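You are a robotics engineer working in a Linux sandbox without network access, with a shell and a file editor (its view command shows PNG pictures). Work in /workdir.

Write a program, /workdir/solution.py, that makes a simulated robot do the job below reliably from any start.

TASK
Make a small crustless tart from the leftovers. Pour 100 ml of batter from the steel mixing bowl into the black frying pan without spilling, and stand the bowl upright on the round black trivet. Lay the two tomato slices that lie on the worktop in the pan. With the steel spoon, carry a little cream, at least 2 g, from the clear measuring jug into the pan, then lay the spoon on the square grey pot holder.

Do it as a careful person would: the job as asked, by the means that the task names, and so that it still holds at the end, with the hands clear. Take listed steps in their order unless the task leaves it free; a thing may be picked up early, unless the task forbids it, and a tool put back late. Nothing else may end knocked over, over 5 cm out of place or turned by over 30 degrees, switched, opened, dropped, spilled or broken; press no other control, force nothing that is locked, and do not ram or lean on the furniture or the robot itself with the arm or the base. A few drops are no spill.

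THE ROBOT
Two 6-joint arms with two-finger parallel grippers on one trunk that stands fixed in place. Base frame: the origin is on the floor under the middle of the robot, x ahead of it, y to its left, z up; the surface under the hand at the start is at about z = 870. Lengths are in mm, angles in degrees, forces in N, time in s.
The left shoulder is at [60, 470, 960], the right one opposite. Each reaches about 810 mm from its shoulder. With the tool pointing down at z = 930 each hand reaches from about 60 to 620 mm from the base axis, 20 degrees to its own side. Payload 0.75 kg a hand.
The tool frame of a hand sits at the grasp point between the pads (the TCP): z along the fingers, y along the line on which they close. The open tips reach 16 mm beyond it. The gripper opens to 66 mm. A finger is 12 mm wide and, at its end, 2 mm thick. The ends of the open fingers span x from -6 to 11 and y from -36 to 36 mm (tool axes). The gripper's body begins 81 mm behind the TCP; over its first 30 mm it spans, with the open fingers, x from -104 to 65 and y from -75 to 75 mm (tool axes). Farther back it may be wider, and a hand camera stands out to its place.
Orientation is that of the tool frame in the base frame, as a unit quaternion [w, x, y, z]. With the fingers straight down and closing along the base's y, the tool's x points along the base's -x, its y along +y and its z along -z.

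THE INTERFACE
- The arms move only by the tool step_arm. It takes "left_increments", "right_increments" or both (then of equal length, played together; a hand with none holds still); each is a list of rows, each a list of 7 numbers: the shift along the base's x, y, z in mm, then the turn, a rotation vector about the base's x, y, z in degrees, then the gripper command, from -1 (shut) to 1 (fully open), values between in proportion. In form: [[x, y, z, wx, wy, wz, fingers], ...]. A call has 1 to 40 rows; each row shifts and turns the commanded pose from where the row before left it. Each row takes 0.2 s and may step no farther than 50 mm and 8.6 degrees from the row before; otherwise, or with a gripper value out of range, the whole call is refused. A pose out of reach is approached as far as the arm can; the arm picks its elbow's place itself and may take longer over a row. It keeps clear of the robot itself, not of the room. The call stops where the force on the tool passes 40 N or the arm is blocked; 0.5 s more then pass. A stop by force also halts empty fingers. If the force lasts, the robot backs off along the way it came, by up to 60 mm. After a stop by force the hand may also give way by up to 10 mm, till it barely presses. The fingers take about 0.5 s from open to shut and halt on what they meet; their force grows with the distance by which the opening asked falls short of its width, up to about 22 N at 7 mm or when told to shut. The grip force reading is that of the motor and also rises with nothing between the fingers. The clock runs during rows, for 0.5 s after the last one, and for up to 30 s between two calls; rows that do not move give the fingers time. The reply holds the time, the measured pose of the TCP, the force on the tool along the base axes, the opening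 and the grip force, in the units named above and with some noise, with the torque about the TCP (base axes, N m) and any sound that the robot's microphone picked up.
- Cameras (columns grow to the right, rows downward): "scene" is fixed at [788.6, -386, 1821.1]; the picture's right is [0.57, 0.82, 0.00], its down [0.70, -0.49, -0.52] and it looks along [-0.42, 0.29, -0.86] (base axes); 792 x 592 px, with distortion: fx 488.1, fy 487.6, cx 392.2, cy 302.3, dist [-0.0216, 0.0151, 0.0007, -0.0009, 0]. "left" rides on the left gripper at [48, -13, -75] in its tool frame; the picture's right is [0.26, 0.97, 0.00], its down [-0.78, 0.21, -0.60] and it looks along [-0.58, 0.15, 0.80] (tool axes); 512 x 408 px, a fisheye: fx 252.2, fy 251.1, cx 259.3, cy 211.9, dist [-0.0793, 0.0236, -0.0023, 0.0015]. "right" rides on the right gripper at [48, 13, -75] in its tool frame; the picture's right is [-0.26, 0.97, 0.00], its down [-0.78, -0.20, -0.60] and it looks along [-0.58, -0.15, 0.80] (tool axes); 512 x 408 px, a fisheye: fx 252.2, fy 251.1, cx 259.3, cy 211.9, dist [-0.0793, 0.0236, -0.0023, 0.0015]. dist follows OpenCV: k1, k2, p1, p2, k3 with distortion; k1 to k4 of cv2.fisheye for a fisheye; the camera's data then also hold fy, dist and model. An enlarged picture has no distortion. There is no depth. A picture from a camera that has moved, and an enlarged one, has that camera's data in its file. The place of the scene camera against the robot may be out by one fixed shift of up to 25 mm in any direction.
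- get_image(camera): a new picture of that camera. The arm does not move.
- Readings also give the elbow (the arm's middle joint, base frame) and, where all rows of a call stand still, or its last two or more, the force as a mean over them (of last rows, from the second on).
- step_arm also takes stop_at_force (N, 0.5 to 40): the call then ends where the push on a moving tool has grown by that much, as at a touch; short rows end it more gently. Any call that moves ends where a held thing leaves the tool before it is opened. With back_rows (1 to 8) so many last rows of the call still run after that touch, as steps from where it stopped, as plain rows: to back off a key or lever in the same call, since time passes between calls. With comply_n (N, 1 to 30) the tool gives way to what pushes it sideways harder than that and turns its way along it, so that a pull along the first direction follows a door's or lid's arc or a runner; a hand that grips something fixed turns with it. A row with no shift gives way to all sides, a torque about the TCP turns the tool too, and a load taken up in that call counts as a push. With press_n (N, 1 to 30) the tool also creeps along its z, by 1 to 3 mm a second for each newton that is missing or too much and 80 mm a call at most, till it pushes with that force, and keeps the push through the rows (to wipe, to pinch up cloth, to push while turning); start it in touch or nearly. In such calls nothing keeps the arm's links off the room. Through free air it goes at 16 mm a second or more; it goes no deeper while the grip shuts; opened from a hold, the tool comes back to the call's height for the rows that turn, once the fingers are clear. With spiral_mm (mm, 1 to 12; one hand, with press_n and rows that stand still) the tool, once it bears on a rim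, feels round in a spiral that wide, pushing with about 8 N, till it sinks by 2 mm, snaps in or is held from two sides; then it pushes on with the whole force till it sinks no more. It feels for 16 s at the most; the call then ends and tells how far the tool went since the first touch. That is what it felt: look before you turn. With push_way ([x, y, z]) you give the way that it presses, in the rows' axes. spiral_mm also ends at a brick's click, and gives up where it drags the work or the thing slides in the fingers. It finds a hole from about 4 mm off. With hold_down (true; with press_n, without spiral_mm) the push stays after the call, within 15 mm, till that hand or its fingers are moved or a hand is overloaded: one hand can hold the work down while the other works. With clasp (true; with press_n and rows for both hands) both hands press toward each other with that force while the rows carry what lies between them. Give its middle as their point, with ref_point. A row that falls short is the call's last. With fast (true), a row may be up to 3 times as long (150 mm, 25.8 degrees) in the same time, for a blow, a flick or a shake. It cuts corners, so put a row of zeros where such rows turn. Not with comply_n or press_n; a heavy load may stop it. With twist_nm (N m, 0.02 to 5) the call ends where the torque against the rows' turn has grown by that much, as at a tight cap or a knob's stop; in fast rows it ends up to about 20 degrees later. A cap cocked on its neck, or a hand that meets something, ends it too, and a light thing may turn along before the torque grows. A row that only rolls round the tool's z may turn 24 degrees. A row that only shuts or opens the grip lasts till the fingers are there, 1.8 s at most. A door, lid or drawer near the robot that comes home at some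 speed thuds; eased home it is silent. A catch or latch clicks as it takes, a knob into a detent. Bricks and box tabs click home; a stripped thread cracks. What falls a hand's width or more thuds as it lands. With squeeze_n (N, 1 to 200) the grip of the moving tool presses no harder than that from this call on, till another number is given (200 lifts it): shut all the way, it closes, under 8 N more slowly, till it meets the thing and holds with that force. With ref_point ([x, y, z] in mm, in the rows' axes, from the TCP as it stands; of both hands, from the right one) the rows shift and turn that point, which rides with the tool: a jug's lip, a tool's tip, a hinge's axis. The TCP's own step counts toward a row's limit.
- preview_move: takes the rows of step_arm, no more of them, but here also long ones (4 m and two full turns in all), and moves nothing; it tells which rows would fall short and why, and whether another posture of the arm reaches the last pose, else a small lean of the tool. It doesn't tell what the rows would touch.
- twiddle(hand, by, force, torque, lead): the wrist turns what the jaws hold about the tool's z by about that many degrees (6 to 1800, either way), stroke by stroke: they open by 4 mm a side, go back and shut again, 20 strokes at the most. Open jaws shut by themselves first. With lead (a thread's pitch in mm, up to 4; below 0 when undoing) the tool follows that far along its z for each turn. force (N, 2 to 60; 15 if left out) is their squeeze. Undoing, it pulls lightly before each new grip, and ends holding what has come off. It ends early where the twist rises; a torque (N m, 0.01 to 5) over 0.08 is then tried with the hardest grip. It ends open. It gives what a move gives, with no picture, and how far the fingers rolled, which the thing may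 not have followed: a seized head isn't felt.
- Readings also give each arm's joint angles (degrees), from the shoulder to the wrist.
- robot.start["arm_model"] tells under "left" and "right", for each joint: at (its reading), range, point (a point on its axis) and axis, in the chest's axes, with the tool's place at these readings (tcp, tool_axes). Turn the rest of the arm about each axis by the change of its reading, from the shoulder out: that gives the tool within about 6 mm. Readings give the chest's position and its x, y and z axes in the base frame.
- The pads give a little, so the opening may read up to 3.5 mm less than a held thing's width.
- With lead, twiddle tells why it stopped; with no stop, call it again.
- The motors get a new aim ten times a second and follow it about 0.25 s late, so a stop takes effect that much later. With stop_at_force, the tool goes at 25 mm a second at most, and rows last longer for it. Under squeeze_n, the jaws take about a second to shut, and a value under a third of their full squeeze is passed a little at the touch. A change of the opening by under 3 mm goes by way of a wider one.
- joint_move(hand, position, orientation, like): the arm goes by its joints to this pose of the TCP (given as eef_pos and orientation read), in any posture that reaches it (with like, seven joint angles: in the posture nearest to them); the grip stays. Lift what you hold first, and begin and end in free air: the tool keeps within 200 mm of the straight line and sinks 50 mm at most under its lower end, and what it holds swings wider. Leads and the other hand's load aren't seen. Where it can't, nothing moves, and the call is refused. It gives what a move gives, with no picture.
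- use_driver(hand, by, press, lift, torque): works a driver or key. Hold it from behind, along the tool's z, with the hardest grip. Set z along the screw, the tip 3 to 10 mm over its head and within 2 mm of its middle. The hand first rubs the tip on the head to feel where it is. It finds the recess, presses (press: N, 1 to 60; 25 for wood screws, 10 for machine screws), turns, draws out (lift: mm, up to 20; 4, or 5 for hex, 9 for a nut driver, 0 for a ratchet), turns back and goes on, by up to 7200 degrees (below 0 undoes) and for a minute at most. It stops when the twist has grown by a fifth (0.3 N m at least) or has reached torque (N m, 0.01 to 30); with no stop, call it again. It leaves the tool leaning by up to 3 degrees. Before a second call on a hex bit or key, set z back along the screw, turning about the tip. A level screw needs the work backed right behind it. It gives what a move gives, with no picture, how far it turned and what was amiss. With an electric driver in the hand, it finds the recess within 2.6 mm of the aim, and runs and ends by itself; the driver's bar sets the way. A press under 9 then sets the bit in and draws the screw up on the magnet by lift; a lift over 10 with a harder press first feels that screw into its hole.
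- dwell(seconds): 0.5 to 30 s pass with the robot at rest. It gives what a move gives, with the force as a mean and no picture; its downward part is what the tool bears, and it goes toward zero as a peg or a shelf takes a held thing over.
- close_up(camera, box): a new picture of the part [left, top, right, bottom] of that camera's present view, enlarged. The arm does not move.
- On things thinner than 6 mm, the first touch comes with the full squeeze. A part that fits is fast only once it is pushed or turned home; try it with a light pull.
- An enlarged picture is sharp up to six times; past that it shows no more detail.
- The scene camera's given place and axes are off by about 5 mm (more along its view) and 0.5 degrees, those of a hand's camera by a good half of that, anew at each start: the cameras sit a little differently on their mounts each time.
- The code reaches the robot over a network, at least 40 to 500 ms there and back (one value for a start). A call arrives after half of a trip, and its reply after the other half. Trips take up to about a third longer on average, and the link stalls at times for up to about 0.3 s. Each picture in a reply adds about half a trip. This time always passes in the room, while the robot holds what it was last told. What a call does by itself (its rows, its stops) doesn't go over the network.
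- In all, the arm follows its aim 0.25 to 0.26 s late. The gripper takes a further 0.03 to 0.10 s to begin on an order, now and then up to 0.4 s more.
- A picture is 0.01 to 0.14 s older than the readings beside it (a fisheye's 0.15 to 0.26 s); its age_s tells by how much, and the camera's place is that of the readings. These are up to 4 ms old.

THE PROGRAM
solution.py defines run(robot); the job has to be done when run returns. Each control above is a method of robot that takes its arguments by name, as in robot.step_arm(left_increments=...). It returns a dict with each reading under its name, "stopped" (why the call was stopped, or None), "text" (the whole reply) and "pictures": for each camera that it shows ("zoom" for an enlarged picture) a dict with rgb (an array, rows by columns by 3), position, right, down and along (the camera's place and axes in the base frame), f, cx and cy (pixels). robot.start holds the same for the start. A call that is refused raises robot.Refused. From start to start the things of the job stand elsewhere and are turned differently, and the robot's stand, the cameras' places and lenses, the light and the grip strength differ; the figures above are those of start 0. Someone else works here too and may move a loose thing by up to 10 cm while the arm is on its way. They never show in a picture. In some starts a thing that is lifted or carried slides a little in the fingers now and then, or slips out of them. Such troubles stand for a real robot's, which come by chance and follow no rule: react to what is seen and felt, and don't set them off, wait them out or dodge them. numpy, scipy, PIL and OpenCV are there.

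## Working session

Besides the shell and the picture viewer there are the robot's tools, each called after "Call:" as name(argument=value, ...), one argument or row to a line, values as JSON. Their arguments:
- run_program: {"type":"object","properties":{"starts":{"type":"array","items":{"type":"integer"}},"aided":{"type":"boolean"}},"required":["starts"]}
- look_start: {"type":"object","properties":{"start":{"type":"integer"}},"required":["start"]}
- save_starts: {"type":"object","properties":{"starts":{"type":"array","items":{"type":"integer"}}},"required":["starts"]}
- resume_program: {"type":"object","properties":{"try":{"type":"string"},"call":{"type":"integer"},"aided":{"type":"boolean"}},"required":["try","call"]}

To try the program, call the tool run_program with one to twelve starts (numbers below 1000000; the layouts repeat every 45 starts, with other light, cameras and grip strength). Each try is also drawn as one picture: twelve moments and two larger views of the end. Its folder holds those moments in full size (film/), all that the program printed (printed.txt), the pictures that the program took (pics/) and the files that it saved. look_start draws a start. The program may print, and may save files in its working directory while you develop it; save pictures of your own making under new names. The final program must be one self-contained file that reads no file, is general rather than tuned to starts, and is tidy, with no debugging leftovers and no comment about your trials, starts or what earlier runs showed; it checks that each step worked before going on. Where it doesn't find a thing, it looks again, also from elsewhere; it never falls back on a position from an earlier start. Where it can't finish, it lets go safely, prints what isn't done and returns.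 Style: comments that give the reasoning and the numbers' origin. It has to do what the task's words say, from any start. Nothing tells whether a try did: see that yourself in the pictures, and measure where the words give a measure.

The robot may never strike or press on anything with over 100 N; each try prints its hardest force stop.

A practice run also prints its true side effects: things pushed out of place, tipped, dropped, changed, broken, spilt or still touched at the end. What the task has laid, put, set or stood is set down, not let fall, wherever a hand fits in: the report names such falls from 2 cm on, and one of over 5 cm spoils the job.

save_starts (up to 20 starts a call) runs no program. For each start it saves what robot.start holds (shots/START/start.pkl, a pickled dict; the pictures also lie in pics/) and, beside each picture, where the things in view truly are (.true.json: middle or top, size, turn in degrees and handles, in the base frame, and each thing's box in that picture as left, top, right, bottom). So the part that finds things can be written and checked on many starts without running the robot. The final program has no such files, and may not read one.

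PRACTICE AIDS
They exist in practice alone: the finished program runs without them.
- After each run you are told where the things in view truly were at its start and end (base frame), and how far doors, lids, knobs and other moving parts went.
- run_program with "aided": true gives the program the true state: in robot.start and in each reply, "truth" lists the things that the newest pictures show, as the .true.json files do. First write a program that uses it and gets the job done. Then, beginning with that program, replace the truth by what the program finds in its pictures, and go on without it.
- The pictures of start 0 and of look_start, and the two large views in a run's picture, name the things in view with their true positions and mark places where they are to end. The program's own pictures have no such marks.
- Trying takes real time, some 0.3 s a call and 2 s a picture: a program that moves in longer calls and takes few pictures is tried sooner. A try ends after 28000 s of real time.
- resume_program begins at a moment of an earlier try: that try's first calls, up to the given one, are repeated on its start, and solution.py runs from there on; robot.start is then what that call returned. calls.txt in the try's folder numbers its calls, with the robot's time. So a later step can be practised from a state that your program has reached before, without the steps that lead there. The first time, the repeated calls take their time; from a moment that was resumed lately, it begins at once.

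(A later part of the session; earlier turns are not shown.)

```bash
cd /workdir && cat part/c_view.py part/d_things.py
```

```text
# ---------------------------------------------------------------------------
# Pictures
# ---------------------------------------------------------------------------

CELL = 3  # the worktop within the arms' reach is searched in cells of this size
GRID = np.moveaxis(np.mgrid[150:950:CELL, -700:700:CELL, 0:1], 0, -1)[:, :, 0].astype(float)
LIGHT, WARM, RED = range(3)  # the tones: brightness, red over blue, red over green


def sample(image, pixels):
    """The image's values at an array of pixels; 0 outside it."""
    grid = pixels.astype(np.float32).reshape(-1, pixels.shape[-2], 2)
    values = cv2.remap(image, grid, None, cv2.INTER_LINEAR)
    return values.reshape(pixels.shape[:-1] + image.shape[2:])


def ramp(value, zero, one):
    return np.clip((value - zero) / (one - zero), 0, 1)


def edge_field(tones, clear, faint, blur):
    """Edge normals at twice their angle, so that light-dark equals dark-light; and strengths."""
    a, b = np.gradient(tones * np.float32([1, 2, 0]), axis=(0, 1)) * cv2.erode(clear, None)[..., None]
    power = (a * a + b * b).sum(2)
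    field = np.dstack([(a * a - b * b).sum(2), (2 * a * b).sum(2)]) / (power + faint ** 2)[..., None]
    return cv2.GaussianBlur(field, (0, 0), blur), np.sqrt(power)


class View:
    """A picture and its camera. `given` is the camera as read, `camera` as it is."""

    def __init__(self, picture, arm=None):
        R = np.column_stack([picture[k] for k in ("right", "down", "along")])
        self.given = Pose(picture["position"], Rotation.from_matrix(R).as_matrix())
        self.camera = self.given
        self.focal = np.array([picture["f"], picture.get("fy", picture["f"])])
        self.centre = np.array([picture["cx"], picture["cy"]])
        self.fisheye = picture.get("model") == "fisheye"
        self.dist = picture.get("dist", np.zeros(5))
        # In logarithms, exposure and colour cast are mere offsets.
        rgb = np.log(cv2.GaussianBlur(picture["rgb"].astype(np.float32), (0, 0), 0.8) + 15)
        self.tones = np.dstack([rgb.mean(2), rgb[..., 0] - rgb[..., 2], rgb[..., 0] - rgb[..., 1]])
        self.clear = np.zeros(rgb.shape[:2], np.float32)
        self.clear[2:-2, 2:-2] = 1
        if self.fisheye:  # the lens's image circle
            rows, columns = np.indices(self.clear.shape)
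            self.clear[norm(np.dstack([columns, rows]) - self.centre) > 0.99 * self.focal[0]] = 0
        self.whole, self.arm = self.clear.copy(), arm
        if arm:
            self.q, self.tool = arm.q, arm.reading
            for finger in hand_blocks(arm.width)[:2]:
                self.hide(self.tool @ finger)
        # Tones count from the worktop's, which is the bluer half of what lies at its level.
        tones, clear = self.plan(TABLE, GRID[::6, ::6])
        tones = tones[clear] if clear.any() else np.zeros((1, 3), np.float32)
        self.tones -= np.median(tones[tones[:, WARM] <= np.median(tones[:, WARM])], 0)

    def hide(self, corners):
        """Leaves out the part of the picture that a convex body covers."""
        points = np.linspace(corners[:, None], corners[None], 6).reshape(-1, 3)
        points = points[unit(points - self.camera.p) @ self.camera.z > 0.1]  # those in front
        if len(points):
            pixels = np.clip(self.project(points), -1e4, 1e4).astype(np.int32)
            cv2.fillConvexPoly(self.clear, cv2.convexHull(pixels), 0)

    def project(self, points):
        x, y, z = np.moveaxis(self.camera.inverse() @ points, -1, 0)
        k = self.dist
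        if self.fisheye:
            r = np.hypot(x, y) + 1e-9
            t = np.arctan2(r, z)
            gain = t / r * np.polyval([*k[3::-1], 1], t * t)
            u, v = x * gain, y * gain
        else:
            x, y = x / np.maximum(z, 1), y / np.maximum(z, 1)
            r2 = x * x + y * y
            gain = np.polyval([k[4], k[1], k[0], 1], r2)
            u = x * gain + 2 * k[2] * x * y + k[3] * (r2 + 2 * x * x)
            v = y * gain + 2 * k[3] * x * y + k[2] * (r2 + 2 * y * y)
        return np.stack([u, v], -1) * self.focal + self.centre

    def plan(self, z, grid):
        """The tones as seen from above at one level, and where they can be seen."""
        pixels = self.project(grid + Z * z)
        return sample(self.tones, pixels), sample(self.clear, pixels) > 0.99

    def trace(self, points, outward, contrast, reach):
        """Looks for the edge within `reach` pixels of each outline point.

        Returns which points have one, how many pixels farther out it lies, and how
        many pixels each point goes outward for a millimetre along x, y and z.
        """
        pixels = self.project(points)
        slopes = np.stack([self.project(points + e) - pixels for e in np.eye(3)], 1)
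        along = np.einsum("ni,nij->nj", np.cross(Z, outward), slopes)
        across = unit(along[:, ::-1] * [1, -1])
        across *= np.sign(np.einsum("ni,nij,nj->n", outward, slopes, across))[:, None]
        steps = np.arange(-reach - 1, reach + 1.1, 0.25)
        line = pixels[:, None] + across[:, None] * steps[:, None]
        tones = np.mean([sample(self.tones, line + s * unit(along)[:, None]) for s in (-2, 0, 2)], 0)
        fall = tones[:, :-8] - tones[:, 8:]  # over two pixels
        # From afar only the thing's own contrast counts; close by, the sharpest edge.
        strength = norm(fall * [1, 2, 0]) if contrast is None or reach <= 4 else fall @ contrast
        best = strength.argmax(1)
        found = (strength.max(1) > 0.06) & (best > 0) & (best < fall.shape[1] - 1)
        found &= sample(self.clear, line).min(1) > 0.99
        return found, steps[best + 4][found], np.einsum("nij,nj->ni", slopes, across)[found]

    def support(self, points, tangents):
        """How well the picture's edges run along these bits of line, from -1 to 1."""
        pixels = self.project(points)
        u, v = np.moveaxis(unit(self.project(points + tangents) - pixels), -1, 0)
        edges = sample(edge_field(self.tones, self.clear, 0.015, 1.2)[0], pixels)
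        return edges[..., 0] * (u * u - v * v) - edges[..., 1] * 2 * u * v


def robust_solve(slopes, miss, noise, spread, state=0):
    """Least squares that ignores outliers and keeps the state within its spread."""
    change = np.zeros(len(spread))
    for _ in range(10):
        weighted = slopes.T / (noise ** 2 + (miss - slopes @ change) ** 2)
        change = np.linalg.solve(weighted @ slopes + np.diag(spread ** -2.0),
                                 weighted @ miss - state / spread ** 2)
    return change


# ---------------------------------------------------------------------------
# The things, and how they are found
# ---------------------------------------------------------------------------

def circle(radius, z=0, count=None):
    count = count or max(24, int(0.7 * radius))
    return radius * way(np.linspace(0, 360, count, endpoint=False)) + Z * z


def rings(*radii):
    return np.vstack([circle(radius, count=20) for radius in radii])


def rounded_square(half, z):
    points = circle(1, count=48)
    return half * points / (np.abs(points) ** 5).sum(1, keepdims=True) ** 0.2 + Z * z


def spoon_outline():
    """As it lies: x runs from the handle's end to the tip, and the handle is arched."""
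    x = np.r_[-131, -128, -122:50:15, 54, 58, 66:126:10, 126, 131, 134]
    half = np.interp(x, [-131, -128, -122, -80, 35, 54], [2, 6, 8.5, 8.5, 4, 5])
    half = np.where(x > 54, 29 * np.sqrt(np.maximum(1 - ((x - 94) / 40.5) ** 2, 0)), half)
    side = np.column_stack([x, -half, np.interp(x, [-131, 20, 54, 134], [2, 21, 14, 15])])
    return np.vstack([side, side[::-1] * [1, -1, 1]])


class Thing:
    """A thing's shape and looks; `pose` is where it stands, once that is known.

    `outline` goes round the thing's top, anticlockwise. `looks` rates tones from 0 to 1,
    and must hold on each of the `patches`. `contrast` is how the tones fall across the
    outline. `least` is the score from which a match counts.
    """

    skirt = 0  # on the camera's side, the visible edge lies this much lower
    turns = (0,)  # the headings to try
    slack = 0.1  # how unsure the size is
    pose = None

    def __init__(self):
        self.tangents = unit(np.roll(self.outline, -1, 0) - np.roll(self.outline, 1, 0))
        self.outward = unit(np.cross(self.tangents, Z))
        self.radius, self.height = self.outline[:, 1].max(), self.outline[:, 2].mean()

    def posts(self):
        """Upright cylinders that enclose it: the middle of the top, and the radius."""
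        return [(self.pose @ (Z * self.height), self.radius)]

    def trace(self, view, pose, reach):
        """View.trace for the outline: points, misses, slopes for shift and growth, share in view."""
        points, outward = pose @ self.outline, self.outward @ pose.R.T
        near = ((view.camera.p - points) * outward).sum(1) > 0
        points = points - np.outer(near * self.skirt, Z)
        shown = sample(view.clear, view.project(points)).mean()
        found, miss, gain = view.trace(points, outward, np.array(self.contrast), reach)
        points = points[found]
        growing = (gain * unit((points - pose.p) * [1, 1, 0])).sum(1)
        return points, miss, gain, growing, shown

    def candidates(self, views, base, allowed):
        """The few best matches of edges and looks in the views, merged as seen from above."""
        pad = int(norm(self.outline[:, :2]).max() + 20) // CELL
        window = tuple(slice(max(i.min() - pad, 0), i.max() + pad) for i in np.nonzero(allowed))
        grid, level, merged, total = GRID[window], base + self.height, 0, 0
        for view in views:
            tones, clear = view.plan(level, grid)
            field, strength = edge_field(tones, clear.astype(np.float32), 0.03, 0.7)
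            looks = self.looks(*np.moveaxis(tones, 2, 0), cv2.blur(strength, (7, 7)))
            sight = view.camera.p - grid - Z * level
            weight = clear * (300 * sight[..., 2] / norm(sight) ** 2) ** 4  # near and steep is best
            merged = merged + weight * np.stack([looks, *np.moveaxis(field, 2, 0)])
            total = total + weight
        rows, columns = total.shape
        looks, cosines, sines, seen = (np.pad(np.float32(image), pad)
                                       for image in (*merged / (total + 1e-12), total > 0))

        def mean_at(image, points, weights=1):
            cells = np.round(points[:, :2] / CELL).astype(int) + pad
            weights = np.broadcast_to(np.float32(weights) / len(cells), len(cells))
            return sum(w * image[i:i + rows, j:j + columns] for (i, j), w in zip(cells, weights))

        best, turned = np.zeros((2, rows, columns))
        for turn in self.turns:
            R = spin(Z * turn).T
            outline, (nx, ny, _) = self.outline @ R, (self.outward @ R).T
            score = mean_at(cosines, outline, nx * nx - ny * ny) + mean_at(sines, outline, 2 * nx * ny)
            score *= np.min([mean_at(looks, patch @ R) for patch in self.patches], 0)
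            score *= 1 - mean_at(looks, (self.outline + 14 * self.outward)[::2] @ R)
            score *= allowed[window] / np.maximum(mean_at(seen, outline[::3]), 0.5) ** 1.5
            turned[score > best] = turn
            best = np.maximum(best, score)
        for _ in range(3):
            cell = np.unravel_index(best.argmax(), best.shape)
            yield Pose(grid[cell] + Z * base, spin(Z * turned[cell])), best[cell]
            best[norm(grid - grid[cell]) < 20 + self.radius / 2] = 0

    def fit(self, views, pose):
        """Lays the outline on the edges: its pose, its growth and the share that lies on one."""
        spread = np.array([3, 3, self.slack, 2 if len(self.turns) > 1 else 1e-6])
        for reach in (6, 4, 4):
            points, miss, gain, growing, shown = zip(*(self.trace(v, pose, reach) for v in views))
            points, miss, gain, growing = map(np.concatenate, (points, miss, gain, growing))
            turning = np.radians(np.cross(points - pose.p, gain)[:, 2])
            slopes = np.column_stack([gain[:, :2], growing, turning])
            x, y, growth, turn = change = robust_solve(slopes, miss, 1.0, spread)
            pose = pose.stepped(np.array([x, y, 0, 0, 0, turn]))
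        on_edge = (np.abs(miss - slopes @ change) < 1.2).sum() / len(self.outline)
        return pose, growth, on_edge / max(sum(shown), 0.3)

    def match(self, views, allowed, base):
        """The best match in the allowed cells: its score, pose and growth."""
        matches = []
        for pose, score in self.candidates(views, base, allowed):
            pose, growth, on_edge = self.fit(views, pose)
            matches.append((score * on_edge, pose, growth))
        return max(matches, key=lambda match: match[0])

    def find(self, views, allowed, base=TABLE):
        """Looks for the thing in the allowed cells and notes its pose if it is there."""
        if not allowed.any():
            return False
        score, pose, growth = self.match(views, allowed, base)
        if score > self.least:
            self.pose = pose
            if self.slack > 1:
                self.outline = self.outline + growth * self.outward
        return score > self.least

    def track(self, views, pose, pivot, spread):
        """Its pose near this one, within a spread about a pivot in its own axes; and the score."""
        random = np.random.default_rng(0)
        trials = random.normal(size=(3000, 6))
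        for shrink in (0.3, 0.15, 0.07, 0):
            steps = trials * spread
            turns = np.swapaxes(spin(steps[:, 3:]), 1, 2)
            points = pose @ ((self.outline - pivot) @ turns + pivot + steps[:, None, :3])
            tangents = self.tangents @ turns @ pose.R.T
            scores = sum(view.support(points, tangents).mean(1) for view in views)
            order = np.argsort(0.01 * (trials ** 2).sum(1) - scores)[:30]
            trials = np.repeat(trials[order], 30, 0) + shrink * random.normal(size=(900, 6))
        step = steps[order[0]]
        return pose @ (Pose().turned(step[3:], pivot) + step[:3]), scores[order[0]]


# Looks are rated against the blue worktop. Anything colourless is warmer than it by 0.25 or
# more; only what is truly red gets past 0.3 in red; `busy` is the strength of edges.

class Bowl(Thing):
    name, least, contrast = "mixing bowl", 0.14, (0.5, 0.5, 0)
    outline, patches = circle(110.4, 104.6), [rings(50, 80, 105)]
    FLANGE = 103.4, 101.2  # radius and height of the rim's inner edge
    # Low down, where the batter lies, the bowl is a cone: this wide at this height, where
    # it holds so many ml, and widening by so much for each mm.
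    RADIUS, HEIGHT, VOLUME, FLARE = 55.0, 11.2, 52.0, 1.07

    def looks(self, light, warm, red, busy):
        return ramp(warm, 0.1, 0.25) * ramp(light, 0.1, 0.4) * ramp(red, 0.3, 0.2)

    def pool(self, pose, radius, rays):
        """The edge of the level batter in a bowl that leans a little."""
        rise = -(rays @ pose.R[2]) / pose.R[2, 2]
        edge = radius * (rays + np.outer(rise, Z)) / (1 - self.FLARE * rise)[:, None]
        return pose @ (edge + Z * (self.HEIGHT + (radius - self.RADIUS) / self.FLARE))

    def gauge(self, view):
        """The ml of batter and the bowl's pose, from the camera of the hand that holds it.

        The pool's radius tells the volume, and the rim tells how far away the pool is.
        """
        tool, pose, rays = view.arm.pose, view.arm.held, circle(1, count=80)
        # Of the rim, the camera sees the part by the fingers and a bit of the far side.
        outer = way(np.r_[np.linspace(-42, 28, 70), np.linspace(195, 240, 10)])
        inner = way(np.linspace(-25, 28, 80))

        def slipped(state):  # the fingers bear on the rim, 30 mm behind the TCP
            return pose.turned(tool.R @ state[3:6], tool.back(30).p) + tool.R @ state[:3]

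        def edges(state):
            now = slipped(state)
            return np.array([self.pool(now, state[6], rays),
                             now @ (self.radius * outer + Z * self.height),
                             now @ (self.FLANGE[0] * inner + Z * self.FLANGE[1])])

        # The steel mirrors the pool, so search for the pool before following any edge.
        trials = np.mgrid[-30:31:2, -30:31:2, 45:76].reshape(3, -1).T
        pools = pose @ (16 * Z) + (trials * [1, 1, 0])[:, None] + trials[:, 2, None, None] * rays
        pool = pools[view.support(pools[:, ::3], np.cross(Z, rays[::3])).mean(1).argmax()]
        pool = pool.mean(0) + (pool - pool.mean(0)) @ spin(Z * pose.heading).T
        outward = np.array([rays, outer, inner]) @ pose.R.T
        seen, seen_miss, seen_gain = view.trace(pool, outward[0], None, 4)
        # The bowl can swing about the fingers and slide along them, but hardly across.
        spread = np.array([1, 1.5, 8, 4, 6, 6, 1e3])

        def fit(slide, swing):
            state = np.array([0, 0, slide, 0, swing, 0, self.RADIUS])
            for reach in (0, 0, 12, 10, 8, 5, 3, 3):
                lines = edges(state)
                moves = np.stack([edges(state + 0.1 * e) - lines for e in np.eye(7)], -1) / 0.1
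                if reach:
                    traces = [view.trace(line, out, None, min(reach, most))
                              for line, out, most in zip(lines, outward, (4, 12, 12))]
                else:  # first lay the pool where it was found
                    traces = [(seen, seen_miss + (seen_gain * (pool - lines[0])[seen]).sum(1), seen_gain)]
                slopes = [np.einsum("ni,nij->nj", gain, move[found])
                          for (found, _, gain), move in zip(traces, moves)]
                misses = [miss for _, miss, _ in traces]
                state += robust_solve(np.vstack(slopes), np.concatenate(misses),
                                      reach / 4 or 10, spread, state * (reach > 0))
            return min((np.abs(miss) < 1.2).sum() for miss in misses), state

        count, state = max((fit(slide, swing) for slide in (0, 8, -8) for swing in (0, 7, -7)),
                           key=lambda result: result[0])
        if count < 27:  # a third of each edge
            return None, pose
        cone = np.pi * (state[6] ** 3 - self.RADIUS ** 3) / (3 * self.FLARE)
        return self.VOLUME + cone / 1000, slipped(state)


class Pan(Thing):
    name, least, contrast = "frying pan", 0.14, (-0.3, 1, 0)
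    outline, patches = circle(139.9, 48.5), [rings(124, 132)]
    FLOOR = TABLE + 5

    def looks(self, light, warm, red, busy):
        return ramp(warm, 0.08, 0.2) * ramp(light, 0.5, 0.25) * ramp(red, 0.3, 0.2)


class Trivet(Thing):
    name, least, contrast = "trivet", 0.09, (0, 1, 0)
    outline, patches = circle(89.7, 15.6), [rings(40, 65)]
    TOP = TABLE + 18

    def looks(self, light, warm, red, busy):
        return ramp(busy, 0.04, 0.1) * ramp(light, 0.5, 0.25)


class Slice(Thing):
    name, least, contrast, skirt, slack = "tomato slice", 0.15, (0, 0, 1), 4, 3
    outline, patches = circle(22.7, 6.4), [rings(8, 16)]

    def looks(self, light, warm, red, busy):
        return ramp(red, 0.15, 0.35)


class Holder(Thing):
    name, least, contrast, turns = "pot holder", 0.16, (0.3, 1, 0), range(0, 90, 10)
    outline, patches = rounded_square(81, 8), [rings(35, 65)]
    TOP = TABLE + 12

    def looks(self, light, warm, red, busy):
        return ramp(warm, 0.1, 0.2) * ramp(light, 0.1, 0.3) * ramp(red, 0.3, 0.2)


class Spoon(Thing):
    name, least, contrast, turns = "spoon", 0.07, (0.1, 1, 0), range(0, 360, 3)
    outline = spoon_outline()
    patches = [np.outer(range(-110, 50, 10), X), circle(17, count=12) + 94 * X]
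    TIP, BOTTOM, ARCH = np.array([[134, 0, 15], [102, 0, 0], [18, 0, 19]], float)

    def looks(self, light, warm, red, busy):
        return ramp(warm, 0.12, 0.27) * ramp(busy, 0.03, 0.08) * ramp(red, 0.3, 0.2)

    def posts(self):
        return [(point, 3) for point in self.pose @ self.outline]


class Jug(Thing):
    """The jug is clear, so it is found by the cream in it. Its x points to its handle."""

    name, least, contrast, skirt = "measuring jug", 0.22, (0.5, 0, 0), 63
    outline, patches = circle(52.2, 67.6), [rings(27, 44)]

    def looks(self, light, warm, red, busy):
        return ramp(light, 0.4, 0.7) * ramp(red, 0.3, 0.2)

    def posts(self):
        return [(self.pose @ [0, 0, 145], 60), (self.pose @ [84, 0, 143], 20)]

    def match(self, views, allowed, base):
        score, pose, growth = super().match(views, allowed, base)
        if len(views) > 4:
            return score, Pose(pose.p, spin(Z * self.handle(views, pose.p))), growth
        if self.pose is None:
            return score, pose, growth
        # A few views don't show the handle: they can only tell that the jug is still there.
        return score * (apart(pose.p, self.pose.p) < 12), Pose(pose.p, self.pose.R), growth

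    def handle(self, views, place):
        """The heading at which edges run along the handle's bar, its top and its root."""
        lines = [np.linspace((r, y, 45), (r, y, 125), 10) for r in (90, 100) for y in (-9, 9)]
        lines += [np.linspace((64, y, 140), (95, y, 140), 6) for y in (-10, 10)]
        lines += [np.linspace((56, 23 * s, 145), (68, 5 * s, 145), 4) for s in (-1, 1)]
        tangents = np.vstack([unit(np.gradient(line, axis=0)) for line in lines])
        headings = np.arange(0, 360, 2)
        turns = np.swapaxes(spin(np.outer(headings, Z)), 1, 2)
        points = place + np.vstack(lines) @ turns
        return headings[sum(view.support(points, tangents @ turns).mean(1) for view in views).argmax()]
```

```bash
cd /workdir && cat part/e_calib.py dv/rec.py; for d in runs/043_*; do echo "== $d $(grep -c '^#' $d/log.txt) $(ls $d/pics | grep -c png) $(tail -1 $d/calls.txt | cut -c1-60)"; grep -E "GAUGE|POUR" $d/log.txt | cut -c1-110; done
```

```text
# ---------------------------------------------------------------------------
# The kitchen: what the robot knows of itself and of the things
# ---------------------------------------------------------------------------

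# Poses for Arm.polar from which a hand sees its half of the worktop. They turn each
# joint widely, so that the error of each reading shows in the pictures.
LOOKOUTS = [(40, 330, 1200, 35, 0, 0), (25, 400, 1110, 20, 0, -30), (20, 420, 1130, 20, 30, 30),
            (30, 520, 1100, 20, 15, 70), (45, 540, 1100, 25, 0, -50), (65, 450, 1130, 25, -30, -30)]


class Kitchen:
    def __init__(self, robot):
        self.robot, self.readings = robot, dict(robot.start)
        self.right, self.left = self.arms = [Arm(robot, self.readings, s) for s in ("right", "left")]
        self.scene_error = STILL  # from the scene camera's given pose to its true one
        self.bowl, self.pan, self.trivet, self.jug = Bowl(), Pan(), Trivet(), Jug()
        self.slices, self.holder, self.spoon = [Slice(), Slice()], Holder(), Spoon()
        self.round_things = [self.bowl, self.pan, self.trivet, self.jug, *self.slices]
        self.things = [*self.round_things, self.holder, self.spoon]

    def standing(self, but=None):
        """The things that stand at a known place."""
        return [t for t in self.things if t.pose and t not in (but, self.left.load, self.right.load)]

    def clearance(self, points, but=None):
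        """The least gap between the points and the things."""
        return min((np.maximum(apart(points, top) - radius, points[:, 2] - top[2]).min()
                    for thing in self.standing(but) for top, radius in thing.posts()), default=np.inf)

    def correct(self, view):
        """Puts the view's camera where it truly is; returns that pose's slopes."""
        arm = view.arm
        if arm is None:
            view.camera = view.given.stepped(self.scene_error)
            return np.eye(6)
        tool, slopes = arm.chain.forward(view.q + arm.offsets)
        tool = tool @ arm.chain.forward(view.q)[0].inverse() @ view.tool
        view.camera = tool @ (view.tool.inverse() @ view.given).stepped(arm.mount)
        slopes[:3] += np.radians(np.cross(slopes[3:].T, view.camera.p - tool.p)).T
        return np.hstack([slopes, np.kron(np.eye(2), tool.R)])

    def look(self, arm=None, whole=False):
        """A view from a hand or the scene camera; unless whole, less the arms and their loads."""
        camera = arm.side if arm else "scene"
        if arm:  # its picture is a quarter of a second older than its pose
            self.readings.update(self.robot.dwell(seconds=0.5))
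        reply = self.robot.get_image(camera=camera)
        self.readings.update(reply)
        view = View(reply["pictures"][camera], arm)
        self.correct(view)
        for other in self.arms:
            for corners in other.blocks() if other is not arm else []:
                view.hide(corners)
            if other.load:
                outline = other.load.outline[::4]
                view.hide(other.held @ np.vstack([1.08 * outline, outline * [0.7, 0.7, 0]]))
        if whole:
            view.clear = view.whole
        return view

    def look_round(self, arm):
        views = []
        arm.rise()
        for lookout in LOOKOUTS:
            arm.swing(arm.polar(*lookout))
            views.append(self.look(arm))
        arm.park()
        return views

    def cells(self, thing):
        """Where a thing may be: within reach of the arm that needs it, and not in another."""
        arms = [self.left] if thing in (self.jug, self.holder, self.spoon) else self.arms
        reach = 680 if thing in (self.holder, self.spoon, *self.slices) else 830
        allowed = np.any([apart(GRID, arm.shoulder) < reach for arm in arms], 0) & (GRID[..., 0] > 220)
        for other in self.standing(thing):
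            allowed &= apart(GRID, other.pose.p) > other.radius + thing.radius / 2
        return allowed

    def spot(self, thing, views):
        """Finds a thing again within the 100 mm by which someone may have moved it."""
        return thing.pose and thing.find(views, self.cells(thing) & (apart(GRID, thing.pose.p) < 130))

    def locate(self, thing, *arms):
        """Finds a thing from where the cameras are, or else from elsewhere."""
        if self.spot(thing, [self.look(arm) for arm in (None, *arms)]):
            return
        views = []
        for arm in sorted(self.arms, key=lambda a: apart(a.shoulder, (thing.pose or Pose()).p)):
            if not arm.load:
                views += self.look_round(arm) + [self.look()]
                if self.spot(thing, views) or thing.find(views, self.cells(thing)):
                    return
        raise Trouble(f"the {thing.name} can't be found")

    def survey(self):
        """Finds the things, and by them calibrates arms and cameras."""
        for thing in self.things:
            thing.pose = None
        for arm in self.arms:
            arm.park()
        views = self.look_round(self.right) + self.look_round(self.left) + [self.look()]
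        marks = [thing for thing in self.round_things if thing.find(views[-1:], self.cells(thing))]
        if len(marks) < 3 or self.calibrate(views, marks) < 0.4:
            raise Trouble("the cameras don't agree on where the things are")
        for thing in self.things:
            if not self.spot(thing, views):
                thing.pose = None
                thing.find(views, self.cells(thing))

    def calibrate(self, views, marks):
        """Adjusts cameras, joint offsets and marks till the marks' outlines lie on their edges.

        Returns the share of outline points that do so, for the hand where it is smaller.
        """
        # The unknowns with their likely sizes: the scene camera's pose; each arm's joint
        # offsets and camera mount; each mark's place and growth; the play in each view.
        sizes = {None: [15] * 3 + [0.5] * 3}
        sizes.update({arm: [1, 0.6, 0.6, 3, 1.5, 2] + [2] * 3 + [0.3] * 3 for arm in self.arms})
        sizes.update({mark: [50, 50, mark.slack] for mark in marks})
        sizes.update({view: [0.5] * 3 + [0.1] * 3 for view in views})
        spread, ends = np.concatenate([*sizes.values()]), np.cumsum([*map(len, sizes.values())])
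        of = {key: slice(end - len(sizes[key]), end) for key, end in zip(sizes, ends)}
        state, first = np.zeros(len(spread)), {mark: (mark.pose, mark.outline) for mark in marks}

        def apply():
            self.scene_error = state[of[None]].copy()
            for arm in self.arms:
                arm.offsets, arm.mount = state[of[arm]].reshape(2, 6).copy()
            for mark, (pose, outline) in first.items():
                x, y, growth = state[of[mark]]
                mark.pose, mark.outline = pose + [x, y, 0], outline + growth * mark.outward

        # A joint that is 6 degrees off shifts a hand's picture by about 30 pixels.
        for reach in (32, 32, 24, 16, 12, 8, 6, 4, 3, 3):
            apply()
            rows, misses, counts = [], [], {arm: np.full(2, 1e-6) for arm in (None, *self.arms)}
            for view in views:
                slopes = np.zeros((6, len(state)))
                slopes[:, of[view.arm]], slopes[:, of[view]] = self.correct(view), np.eye(6)
                view.camera = view.camera.stepped(state[of[view]])
                for mark in marks:
                    points, miss, gain, growing, shown = mark.trace(
                        view, mark.pose, reach if view.arm else min(reach, 4))
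                    row = -np.hstack([gain, np.radians(np.cross(points - view.camera.p, gain))]) @ slopes
                    row[:, of[mark]] = np.column_stack([gain[:, :2], growing])
                    rows.append(row)
                    misses.append(miss)
                    counts[view.arm] += (np.abs(miss) < 1.2).sum(), shown * len(mark.outline)
            state += robust_solve(np.vstack(rows), np.concatenate(misses), reach / 4, spread, state)
        apply()
        return min(np.divide(*counts[arm]) for arm in self.arms)


# ---- development recorder
import pickle as _pk, time as _tm, builtins as _bi, traceback as _tb, copy as _cp
np.set_printoptions(precision=1, suppress=True, linewidth=200)
_LOG = 'log.txt'; _T = {}
def log(*a):
    with open(_LOG, 'a') as f: _bi.print(' '.join(' '.join(map(str, a)).split()), file=f)
def print(*a): log('PRINT', *a); _bi.print(*a)
def _TT(r):
    d = {}
    for x in r.get('truth') or []:
        n = x['name'].split()[-1]
        if n == 'slice': n = 'big' if x['size'][0] > 44 else 'small'
        if 'clear' in x['name']: n = 'clear'
        d[n] = x
    return d
def _vs(t, pose):
    k = t.name.split()[-1]; off = dict(pan=[88, 0, 43], bowl=[0, 0, 52.5], jug=[15, 0, 72], spoon=[0, 0, 11], trivet=[0, 0, 9], holder=[0, 0, 6]).get(k, [0, 0, 3])
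    c = pose @ off if k != 'pan' else pose.p + off
    if k == 'jug' and k in _T and abs(pose.heading) < 1e-3: c = pose.p + 15 * way(_T[k]['yaw']) + 72 * Z
    L = [_T[n] for n in ([k] if k != 'slice' else ['big', 'small']) if n in _T]
    if not L: return ''
    x = min(L, key=lambda x: norm(c - x['centre'])); return f"err{c - x['centre']} yaw {pose.heading:.0f}/{x['yaw']} tilt {pose.tilt:.0f}/{x['tilt']}"
class Rec:
    def __init__(s, robot, save=True):
        s._r = robot; s.save = save; s.start = robot.start; s.Refused = robot.Refused; s.n = 0; s._keep('start', {}, robot.start); s.t0 = _tm.process_time()
    def _keep(s, name, kw, r):
        r = dict(r)
        if r.get('pictures'):
            for k, x in _TT(r).items():
                if k in _T and norm(np.subtract(x['centre'], _T[k]['centre'])) > 12 and not any(a.load and a.load.name.split()[-1] in (k, 'slice' * (k in ('big', 'small'))) for a in _J.arms): log('MOVED', k, _T[k]['centre'], x['centre'], x['yaw'], x['tilt'])
                _T[k] = x
            if s.save: r['pictures'] = {k: {**p, 'rgb': cv2.imencode('.png', p['rgb'], [cv2.IMWRITE_PNG_COMPRESSION, 1])[1]} for k, p in r['pictures'].items()}
        if s.save:
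            with open('rec.pkl', 'ab') as f: _pk.dump((name, kw, r), f)
    def __getattr__(s, name):
        def call(**kw):
            cpu = _tm.process_time() - s.t0
            r = getattr(s._r, name)(**kw); s.n += 1; s._keep(name, _cp.deepcopy(kw), r)
            who = [f.name for f in _tb.extract_stack()[:-1]]; who = who[who.index('do') + 1:] if 'do' in who else who
            who = '/'.join(n for n in who if n not in ('attempt', 'send', 'follow', '<lambda>', '<listcomp>', 'glide', 'move'))
            sides = [k for k in ('left', 'right') if k + '_increments' in kw or kw.get('hand') == k]
            txt = ''
            for k in sides:
                a = getattr(_J, k); a.readings.update(r); i = lambda v: ','.join(map(str, np.round(v).astype(int)))
                txt += f"{k[0]}{len(kw.get(k+'_increments', []))} {a.pose.p} lag {i(a.command.p - a.reading.p)} F {i(r[k+'_contact_force'])} w{a.width}"
            log(f"#{s.n} t{r.get('time') or ''} {who} {txt or [*kw.values()]} {'STOP ' + r['stopped'] if r.get('stopped') else ''}", f'cpu{cpu:.1f}' if cpu > 1.5 else '', [(k, v) for k, v in r.items() if k not in ('stopped', 'text', 'time', 'chest position', 'chest axes', 'truth', 'pictures', 'taken') and 'allow' not in k and not k.startswith(('left_', 'right_'))] or '')
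            s.t0 = _tm.process_time()
            return r
        return call
def _hook(cls, name, show):
    f = getattr(cls, name)
    def send(self, *a, **k):
        r = f(self, *a, **k); t = show(self, r, *a, **k)
        if t: log('  ', t)
        return r
    setattr(cls, name, send)
_hook(Thing, 'match', lambda t, r, v, *a: f"FIND {t.name.split()[-1]} v{len(v)} {r[0]:.2f}{'' if r[0] > t.least else ' NO'} {r[1].p[:2]} g{r[2]:.1f} {_vs(t, r[1])}")
_hook(Jug, 'handle', lambda t, r, *a: f"HANDLE {wrap(r)}/{_T.get('jug', {}).get('yaw')}")
_hook(Bowl, 'gauge', lambda t, r, v: f"GAUGE {r[0] and round(r[0], 1)} slip{BOWL_HOLD.step_to(r[1].inverse() @ v.arm.pose)} {_vs(t, r[1])}")
_hook(Kitchen, 'calibrate', lambda j, r, v, m: f"CALIB {r:.2f} marks {len(m)} {j.scene_error} {j.right.offsets} {j.left.offsets}")
_hook(Kitchen, 'look', lambda j, r, arm=None, **k: ' '.join(f"HELD {a.load.name.split()[-1]} {_vs(a.load, a.held)}" for a in j.arms if a.load and not arm))
_hook(Job, 'pour_portion', lambda j, r, t: f"POUR aim {t:.1f} got {r:.1f}")
def run(robot, save=True):
    global _J
    _J = Job(Rec(robot, save))
    try: _J.do()
    except Exception: log('CRASH', _tb.format_exc()); raise
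== runs/043_start101 312 88 312 414.4 s step_arm
GAUGE 152.4 slip[ 3.1 0.2 -1.7 0.8 -0.1 1.8] err[ 6. -0. -0.7] yaw -127/-50.0 tilt 1/1
POUR aim 57.6 got 57.6
GAUGE 73.8 slip[ 3. 0.3 -1.5 0.9 -0.5 1.7] err[ 6.2 0.8 -0.7] yaw -125/-48.0 tilt 1/2
POUR aim 59.5 got 59.6
GAUGE 52.9 slip[ 3.2 0.5 -1.1 1.4 -0.6 1.9] err[ 6.6 0.1 -0.4] yaw -125/-48.0 tilt 1/1
== runs/043_start104 332 93 332 481.2 s step_arm
GAUGE 154.0 slip[ 2.6 -0.2 -0.8 -0. -0.7 1.3] err[-1.2 2.3 -2. ] yaw -123/-65.0 tilt 1/1
POUR aim 57.5 got 58.0
GAUGE 106.5 slip[ 2.2 1.1 -1.4 2.5 0.1 1. ] err[-2. 1.8 -1.8] yaw -121/-66.0 tilt 3/2
POUR aim 61.5 got 61.6
GAUGE 36.8 slip[ 2.3 1.1 -1. 2.5 -0.3 1.3] err[-1.3 2.2 -1.9] yaw -121/-66.0 tilt 1/1
== runs/043_start107 325 91 325 538.1 s step_arm
GAUGE 152.1 slip[ 3.3 0.2 -1.8 0.5 -0.1 0.7] err[-10.1 0.9 -1.2] yaw -128/108.0 tilt 1/2
POUR aim 57.6 got 57.4
GAUGE 73.5 slip[ 3.4 0.1 -1.8 0.1 -0.5 0.7] err[-9.6 0.9 -0.8] yaw -127/108.0 tilt 1/2
POUR aim 59.4 got 59.4
GAUGE 57.0 slip[ 3.6 0. -2.2 0.1 -0.3 0.7] err[-9. 1.1 -1. ] yaw -127/108.0 tilt 0/1
POUR aim 59.9 got 59.8
GAUGE 50.5 slip[ 3.3 0. -1.9 0.1 -0.4 0.6] err[-9.2 0.7 -1. ] yaw -127/108.0 tilt 0/1
== runs/043_start110 301 88 301 449.3 s step_arm
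GAUGE 153.4 slip[ 2.5 -0.1 -2.9 0. -0. -0.3] err[-1.1 -0.9 -1. ] yaw -130/-67.0 tilt 1/2
POUR aim 57.5 got 57.3
GAUGE 111.6 slip[ 2.2 1.4 -3.5 2. -3.1 -4.4] err[-1.2 -0.1 -0.7] yaw -126/-62.0 tilt 3/3
POUR aim 61.1 got 61.3
GAUGE 39.2 slip[ 2.6 1.8 -3.2 2.6 -3.8 -5.4] err[-1. -0. -0.5] yaw -129/-65.0 tilt 1/1
== runs/043_start113 268 77 268 431.3 s step_arm
GAUGE 154.5 slip[ 2.6 0.3 -3.3 0.7 0. 1.2] err[ 4.4 0.1 -1.9] yaw -126/-147.0 tilt 1/1
POUR aim 57.4 got 57.5
GAUGE 81.4 slip[ 2.8 0.7 -3.4 1.4 -0.4 0.7] err[ 4.8 0.1 -1.2] yaw -125/-145.0 tilt 1/2
POUR aim 59.8 got 59.9
GAUGE 53.2 slip[ 2.4 0.9 -2.9 1.9 -0.6 0.9] err[ 4.9 0.3 -1.8] yaw -125/-145.0 tilt 1/2
== runs/043_start118 288 76 288 405.3 s step_arm
GAUGE None slip[-0. 0. -0. -0. 0. 0.] err[-2.1 0. -4.9] yaw -121/41.0 tilt 0/1
GAUGE None slip[-0. -0. -0. -0. -0. 0.] err[-1.9 -0.1 -4.7] yaw -121/41.0 tilt 0/1
GAUGE 153.6 slip[ 3.3 0.5 -3.1 0.8 0.5 0.6] err[-0.2 1.8 -2.7] yaw -122/41.0 tilt 1/1
POUR aim 57.5 got 57.8
GAUGE 96.8 slip[ 3.3 1.8 -3.2 2.4 -1.9 -2.5] err[-0.8 3.3 -2.4] yaw -118/45.0 tilt 3/4
POUR aim 60.9 got 61.2
GAUGE 42.8 slip[ 3.4 2. -3.3 2.4 -2.4 -3.6] err[-0.5 2.8 -2.3] yaw -121/43.0 tilt 0/2
== runs/043_start122 113 31 113 197.8 s step_arm
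GAUGE None slip[-0. 0. -0. 0. -0. -0.] err[ 1. 4.9 29.4] yaw -124/-156.0 tilt 0/14
GAUGE None slip[-0. 0. -0. 0. 0. -0.] err[-0.4 1.8 23.4] yaw -124/-155.0 tilt 0/10
GAUGE None slip[-0. -0. -0. 0. -0. 0.] err[-0.5 2.1 24. ] yaw -124/-155.0 tilt 0/10
GAUGE None slip[-0. 0. -0. 0. 0. 0.] err[-0.9 1.1 22.3] yaw -124/-155.0 tilt 0/10
GAUGE None slip[-0. -0. -0. -0. -0. -0.] err[-0.1 1.5 21.7] yaw -124/-155.0 tilt 0/10
GAUGE None slip[-0. 0. -0. -0. -0. 0.] err[-0.9 0.8 21.6] yaw -124/-155.0 tilt 0/9
GAUGE None slip[-0. 0. -0. 0. -0. -0.] err[-0.8 -0.1 21.1] yaw -124/-155.0 tilt 0/9
GAUGE None slip[-0. 0. -0. -0. 0. 0.] err[-2.6 -5. 7.2] yaw -124/-154.0 tilt 0/2
GAUGE None slip[-0. 0. -0. 0. 0. 0.] err[-2.5 -5. 6.9] yaw -124/-154.0 tilt 0/1
== runs/043_start125 236 57 236 401.4 s step_arm
GAUGE 153.0 slip[ 2. 0.4 -2.9 0.7 0. -0.3] err[ 1.1 0.8 -1. ] yaw -124/-62.0 tilt 0/1
POUR aim 57.5 got 57.7
GAUGE 94.2 slip[ 2.4 1.8 -3.4 2.3 -3.1 -4.8] err[ 1.3 0.6 -1.1] yaw -120/-57.0 tilt 4/5
POUR aim 60.7 got 60.7
GAUGE 43.9 slip[ 1.8 1.8 -3.6 2.3 -3.3 -5.1] err[ 1.6 0.1 -0.9] yaw -124/-61.0 tilt 0/1
== runs/043_start129 303 89 303 539.9 s step_arm
GAUGE None slip[-0. -0. -0. -0. 0. 0.] err[ 1.7 -1.7 -1.7] yaw -130/-61.0 tilt 2/1
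GAUGE 150.4 slip[ 2.9 0.6 -4.2 0.7 1.9 0.1] err[ 2.3 0.9 -1.5] yaw -130/-61.0 tilt 2/1
POUR aim 57.7 got 58.0
GAUGE 69.5 slip[ 2.9 0.7 -4.1 1. 1.7 -0.1] err[ 2.2 0.9 -0.6] yaw -131/-61.0 tilt 0/1
POUR aim 59.9 got 60.4
GAUGE 44.5 slip[ 2.6 0.6 -4. 0.7 1.7 -0.1] err[ 2.1 0.5 -1.4] yaw -131/-61.0 tilt 1/1
== runs/043_start133 306 88 306 440.9 s step_arm
GAUGE 154.9 slip[ 1. 1. -4. 1.7 0.4 -0.1] err[-0.4 6.7 -0.8] yaw -127/136.0 tilt 1/2
POUR aim 57.4 got 57.5
GAUGE 105.4 slip[ 0.8 2.5 -4.4 3.9 -2.5 -5.1] err[-0.3 7.3 -0.5] yaw -122/142.0 tilt 4/5
POUR aim 60.8 got 60.9
GAUGE 42.3 slip[ 1.1 2.7 -4.8 4.2 -2.6 -5.3] err[-0.7 7.5 0. ] yaw -127/137.0 tilt 1/2
== runs/043_start136 223 53 223 317.5 s step_arm
GAUGE 153.5 slip[-0.4 -0.1 -2.3 -0.8 0.4 -2.3] err[-1.8 -2.1 -1.3] yaw -125/-59.0 tilt 2/2
POUR aim 57.5 got 57.2
GAUGE 96.4 slip[-0.3 0.3 -3. -0.3 -0.4 -3.1] err[-2.1 -2. -0.9] yaw -127/-60.0 tilt 1/2
POUR aim 60.3 got 60.6
GAUGE 55.6 slip[-0.2 0.8 -2.5 0.8 -0.7 -3.1] err[-1.7 -1.5 -0.5] yaw -128/-61.0 tilt 2/2
== runs/043_start139 306 90 306 429.3 s step_arm
GAUGE 153.5 slip[ 0.3 0.5 -2.5 0.4 2.4 -1.1] err[-5.3 -5.1 -3. ] yaw -126/23.0 tilt 2/1
POUR aim 57.5 got 57.6
GAUGE 73.8 slip[-0.4 2.4 -3.5 3.8 2.4 -2.3] err[-5.4 -5.1 -2.7] yaw -127/23.0 tilt 3/3
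POUR aim 59.5 got 59.8
GAUGE 52.6 slip[-0.1 2.5 -3.7 3.9 2.3 -2.5] err[-5.3 -5.3 -2.4] yaw -128/21.0 tilt 1/1
```

```bash
cd /workdir && ls runs/043_start110 runs/043_start110/film; grep -n "" runs/043_start110/log.txt | sed -n '75,150p' | cut -c1-170
```

```text
runs/043_start110:
calls.txt
film
film.png
log.txt
pics
printed.txt
rec.pkl
solution.py

runs/043_start110/film:
00_0s.png
01_40s.png
02_72s.png
03_105s.png
04_142s.png
05_187s.png
06_217s.png
07_263s.png
08_345s.png
09_381s.png
10_415s.png
11_449s.png
75:#57 t87.9 pour_batter/take_bowl/settle r2 [ 328.3 -348.6 1041.1] lag 2,3,9 F 2,2,-13 w12.5
76:#58 t pour_batter/locate/look ['scene']
77:HELD bowl err[-4.2 -2. -3.7] yaw -155/-91.0 tilt 3/2
78:FIND pan v1 0.70 [588.7 -29.9] g-0.1 err[-1.3 0.1 0. ] yaw 0/0.0 tilt 0/0
79:#59 t90.5 pour_batter/swing l8 [ 293.5 246.3 1154.5] lag 6,-3,-4 F -8,6,-8 w66.0
80:#60 t96.0 pour_batter/gauge/settle r24 [ 520. -143.8 1037.5] lag 1,5,8 F -22,-16,-14 w12.5
81:#61 t99.6 pour_batter/gauge [3]
82:#62 t100.7 pour_batter/gauge/look [0.5]
83:#63 t pour_batter/gauge/look ['right']
84:GAUGE 153.4 slip[ 2.5 -0.1 -2.9 0. -0. -0.3] err[-1.1 -0.9 -1. ] yaw -130/-67.0 tilt 1/2
85:#64 t105.2 pour_batter/pour_portion r15 [ 599.5 -189.3 1058.2] lag 1,2,11 F -10,-9,-5 w12.1
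86:#65 t pour_batter/pour_portion/locate/look ['scene']
87:HELD bowl err[ 8.2 -10.8 0.3] yaw -129/-63.0 tilt 37/36
88:#66 t106.8 pour_batter/pour_portion/locate/look [0.5]
89:#67 t pour_batter/pour_portion/locate/look ['left']
90:FIND pan v2 0.38 [585.4 -29.3] g0.0 err[-4.6 0.7 0. ] yaw 0/0.0 tilt 0/0
91:#68 t108.0 pour_batter/pour_portion/settle r1 [ 599.9 -186.7 1058.2] lag 0,1,11 F 6,4,3 w12.1
92:#69 t111.9 pour_batter/pour_portion/tip r16 [ 599.8 -166.5 1042.7] lag -2,-1,22 F 10,9,0 w12.1
93:#70 t113.2 pour_batter/pour_portion/tip r3 [ 597.1 -165.1 1036. ] lag -2,0,27 F 15,14,-1 w12.1
94:#71 t114.0 pour_batter/pour_portion/tip r1 [ 597. -164.7 1037. ] lag -2,0,25 F 8,7,-3 w12.1
95:#72 t124.7 pour_batter/pour_portion [10]
96:#73 t130.2 pour_batter/pour_portion r24 [ 523.5 -137.5 1023.6] lag -2,1,19 F 12,9,0 w12.1
97:POUR aim 57.5 got 57.3
98:#74 t131.0 pour_batter/gauge/settle r1 [ 523.4 -137.5 1023.6] lag -2,1,19 F 12,8,-1 w12.1
99:#75 t132.1 pour_batter/gauge/settle r2 [ 518.7 -139.4 1025.9] lag -2,1,27 F -6,-4,-11 w12.1
100:#76 t135.8 pour_batter/gauge [3]
101:#77 t136.9 pour_batter/gauge/look [0.5]
102:#78 t pour_batter/gauge/look ['right']
103:GAUGE 111.6 slip[ 2.2 1.4 -3.5 2. -3.1 -4.4] err[-1.2 -0.1 -0.7] yaw -126/-62.0 tilt 3/3
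104:#79 t141.7 pour_batter/pour_portion r16 [ 594.2 -188.1 1070.1] lag 0,1,9 F 2,1,1 w12.1
105:#80 t pour_batter/pour_portion/locate/look ['scene']
106:HELD bowl err[-0. -3.3 0.4] yaw -129/-69.0 tilt 41/41
107:#81 t143.2 pour_batter/pour_portion/locate/look [0.5]
108:#82 t pour_batter/pour_portion/locate/look ['left']
109:FIND pan v2 0.31 [585.3 -29.1] g0.0 err[-4.7 0.9 0. ] yaw -0/0.0 tilt 0/0
110:#83 t144.4 pour_batter/pour_portion/settle r1 [ 594.8 -187.6 1069.7] lag -1,1,10 F -2,0,-1 w12.1
111:#84 t145.2 pour_batter/pour_portion/settle r1 [ 595.9 -189.4 1062.6] lag 0,2,7 F 5,4,4 w11.9
112:#85 t149.2 pour_batter/pour_portion/tip r16 [ 594.2 -168.1 1048.9] lag -2,1,14 F 8,8,2 w11.9
113:#86 t150.5 pour_batter/pour_portion/tip r3 [ 591.5 -165.4 1047.3] lag -2,1,14 F -1,-2,-2 w11.9
114:#87 t151.3 pour_batter/pour_portion/tip r1 [ 591. -165.1 1045.6] lag -2,1,15 F 4,2,-2 w11.9
115:#88 t162.0 pour_batter/pour_portion [10]
116:#89 t167.6 pour_batter/pour_portion r24 [ 515. -144.9 1022.3] lag -3,0,20 F 17,12,2 w11.9
117:POUR aim 61.1 got 61.3
118:#90 t168.5 pour_batter/gauge/settle r1 [ 514. -145.8 1022.3] lag -2,0,20 F 4,4,-5 w11.9
119:#91 t169.6 pour_batter/gauge/settle r2 [ 512.4 -145.8 1030. ] lag -2,1,23 F -7,-4,-12 w11.9
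120:#92 t173.2 pour_batter/gauge [3]
121:#93 t174.4 pour_batter/gauge/look [0.5]
122:#94 t pour_batter/gauge/look ['right']
123:GAUGE 39.2 slip[ 2.6 1.8 -3.2 2.6 -3.8 -5.4] err[-1. -0. -0.5] yaw -129/-65.0 tilt 1/1
124:PRINT Poured 114 ml of batter.
125:#95 t175.8 stand_bowl r1 [ 513.4 -147.8 1030.9] lag -4,1,23 F 16,11,0 w11.9
126:#96 t stand_bowl/locate/look ['scene']
127:HELD bowl err[-1.8 0. -1.3] yaw -130/-66.0 tilt 0/1
128:#97 t177.3 stand_bowl/locate/look [0.5]
129:#98 t stand_bowl/locate/look ['right']
130:#99 t178.8 stand_bowl/locate/look [0.5]
131:#100 t stand_bowl/locate/look ['left']
132:FIND trivet v3 0.55 [ 696.9 -290. ] g0.0 err[-3.1 0. 0. ] yaw -0/-90.0 tilt 0/0
133:#101 t181.4 stand_bowl/park/swing l8 [ 59.6 218.3 1123.9] lag 0,2,-4 F 1,-10,5 w66.0
134:#102 t185.4 stand_bowl/settle r17 [ 596.3 -318.4 1045.3] lag 2,0,6 F -26,-8,-14 w11.9
135:#103 t186.5 stand_bowl/settle r2 [ 600.8 -319.5 1034.3] lag 1,0,3 F -15,-4,-7 w11.9
136:#104 t stand_bowl/look ['scene']
137:HELD bowl err[-2. -0.1 1.6] yaw -164/-100.0 tilt 1/1
138:#105 t188.0 stand_bowl/look [0.5]
139:#106 t stand_bowl/look ['right']
140:FIND trivet v2 0.01 NO [ 800.1 -361.6] g0.0 err[100.1 -71.6 0. ] yaw 0/-90.0 tilt 0/0
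141:#107 t191.2 stand_bowl/touch_down/settle r10 [ 601.7 -319.4 963.2] lag 0,0,17 F 25,8,5 w11.9
142:#108 t192.2 stand_bowl/touch_down/settle r2 [ 599.9 -320.5 964.2] lag 0,1,27 F 29,8,1 w11.9
143:#109 t193.3 stand_bowl/touch_down/settle r2 [ 598.7 -320.8 969.9] lag 1,3,31 F 0,0,-11 w11.9
144:#110 t194.2 stand_bowl/touch_down/settle r1 [ 600.3 -319.7 975.8] lag 0,3,30 F -2,-1,-11 w11.9
145:#111 t195.0 stand_bowl/touch_down/shift r1 [ 601.1 -318.5 976.2] lag -1,2,25 F 26,8,1 w11.9
146:#112 t195.9 stand_bowl/touch_down/shift r1 [ 600.3 -318.6 971. ] lag -1,2,26 F 28,8,2 w11.9
147:#113 t196.8 stand_bowl/touch_down/shift r1 [ 599.7 -318.9 966.4] lag 0,2,27 F 28,8,0 w11.9
148:#114 t197.7 stand_bowl/touch_down/shift r1 [ 599.2 -318.9 963.4] lag 0,2,26 F 27,8,0 w11.9
149:#115 t198.5 stand_bowl/touch_down/shift r1 [ 599.6 -318.6 961.2] lag 0,1,24 F 25,8,0 w11.9
150:#116 t199.4 stand_bowl/touch_down/shift r1 [ 599.7 -318.6 960.2] lag 0,1,21 F 23,7,2 w11.9
```

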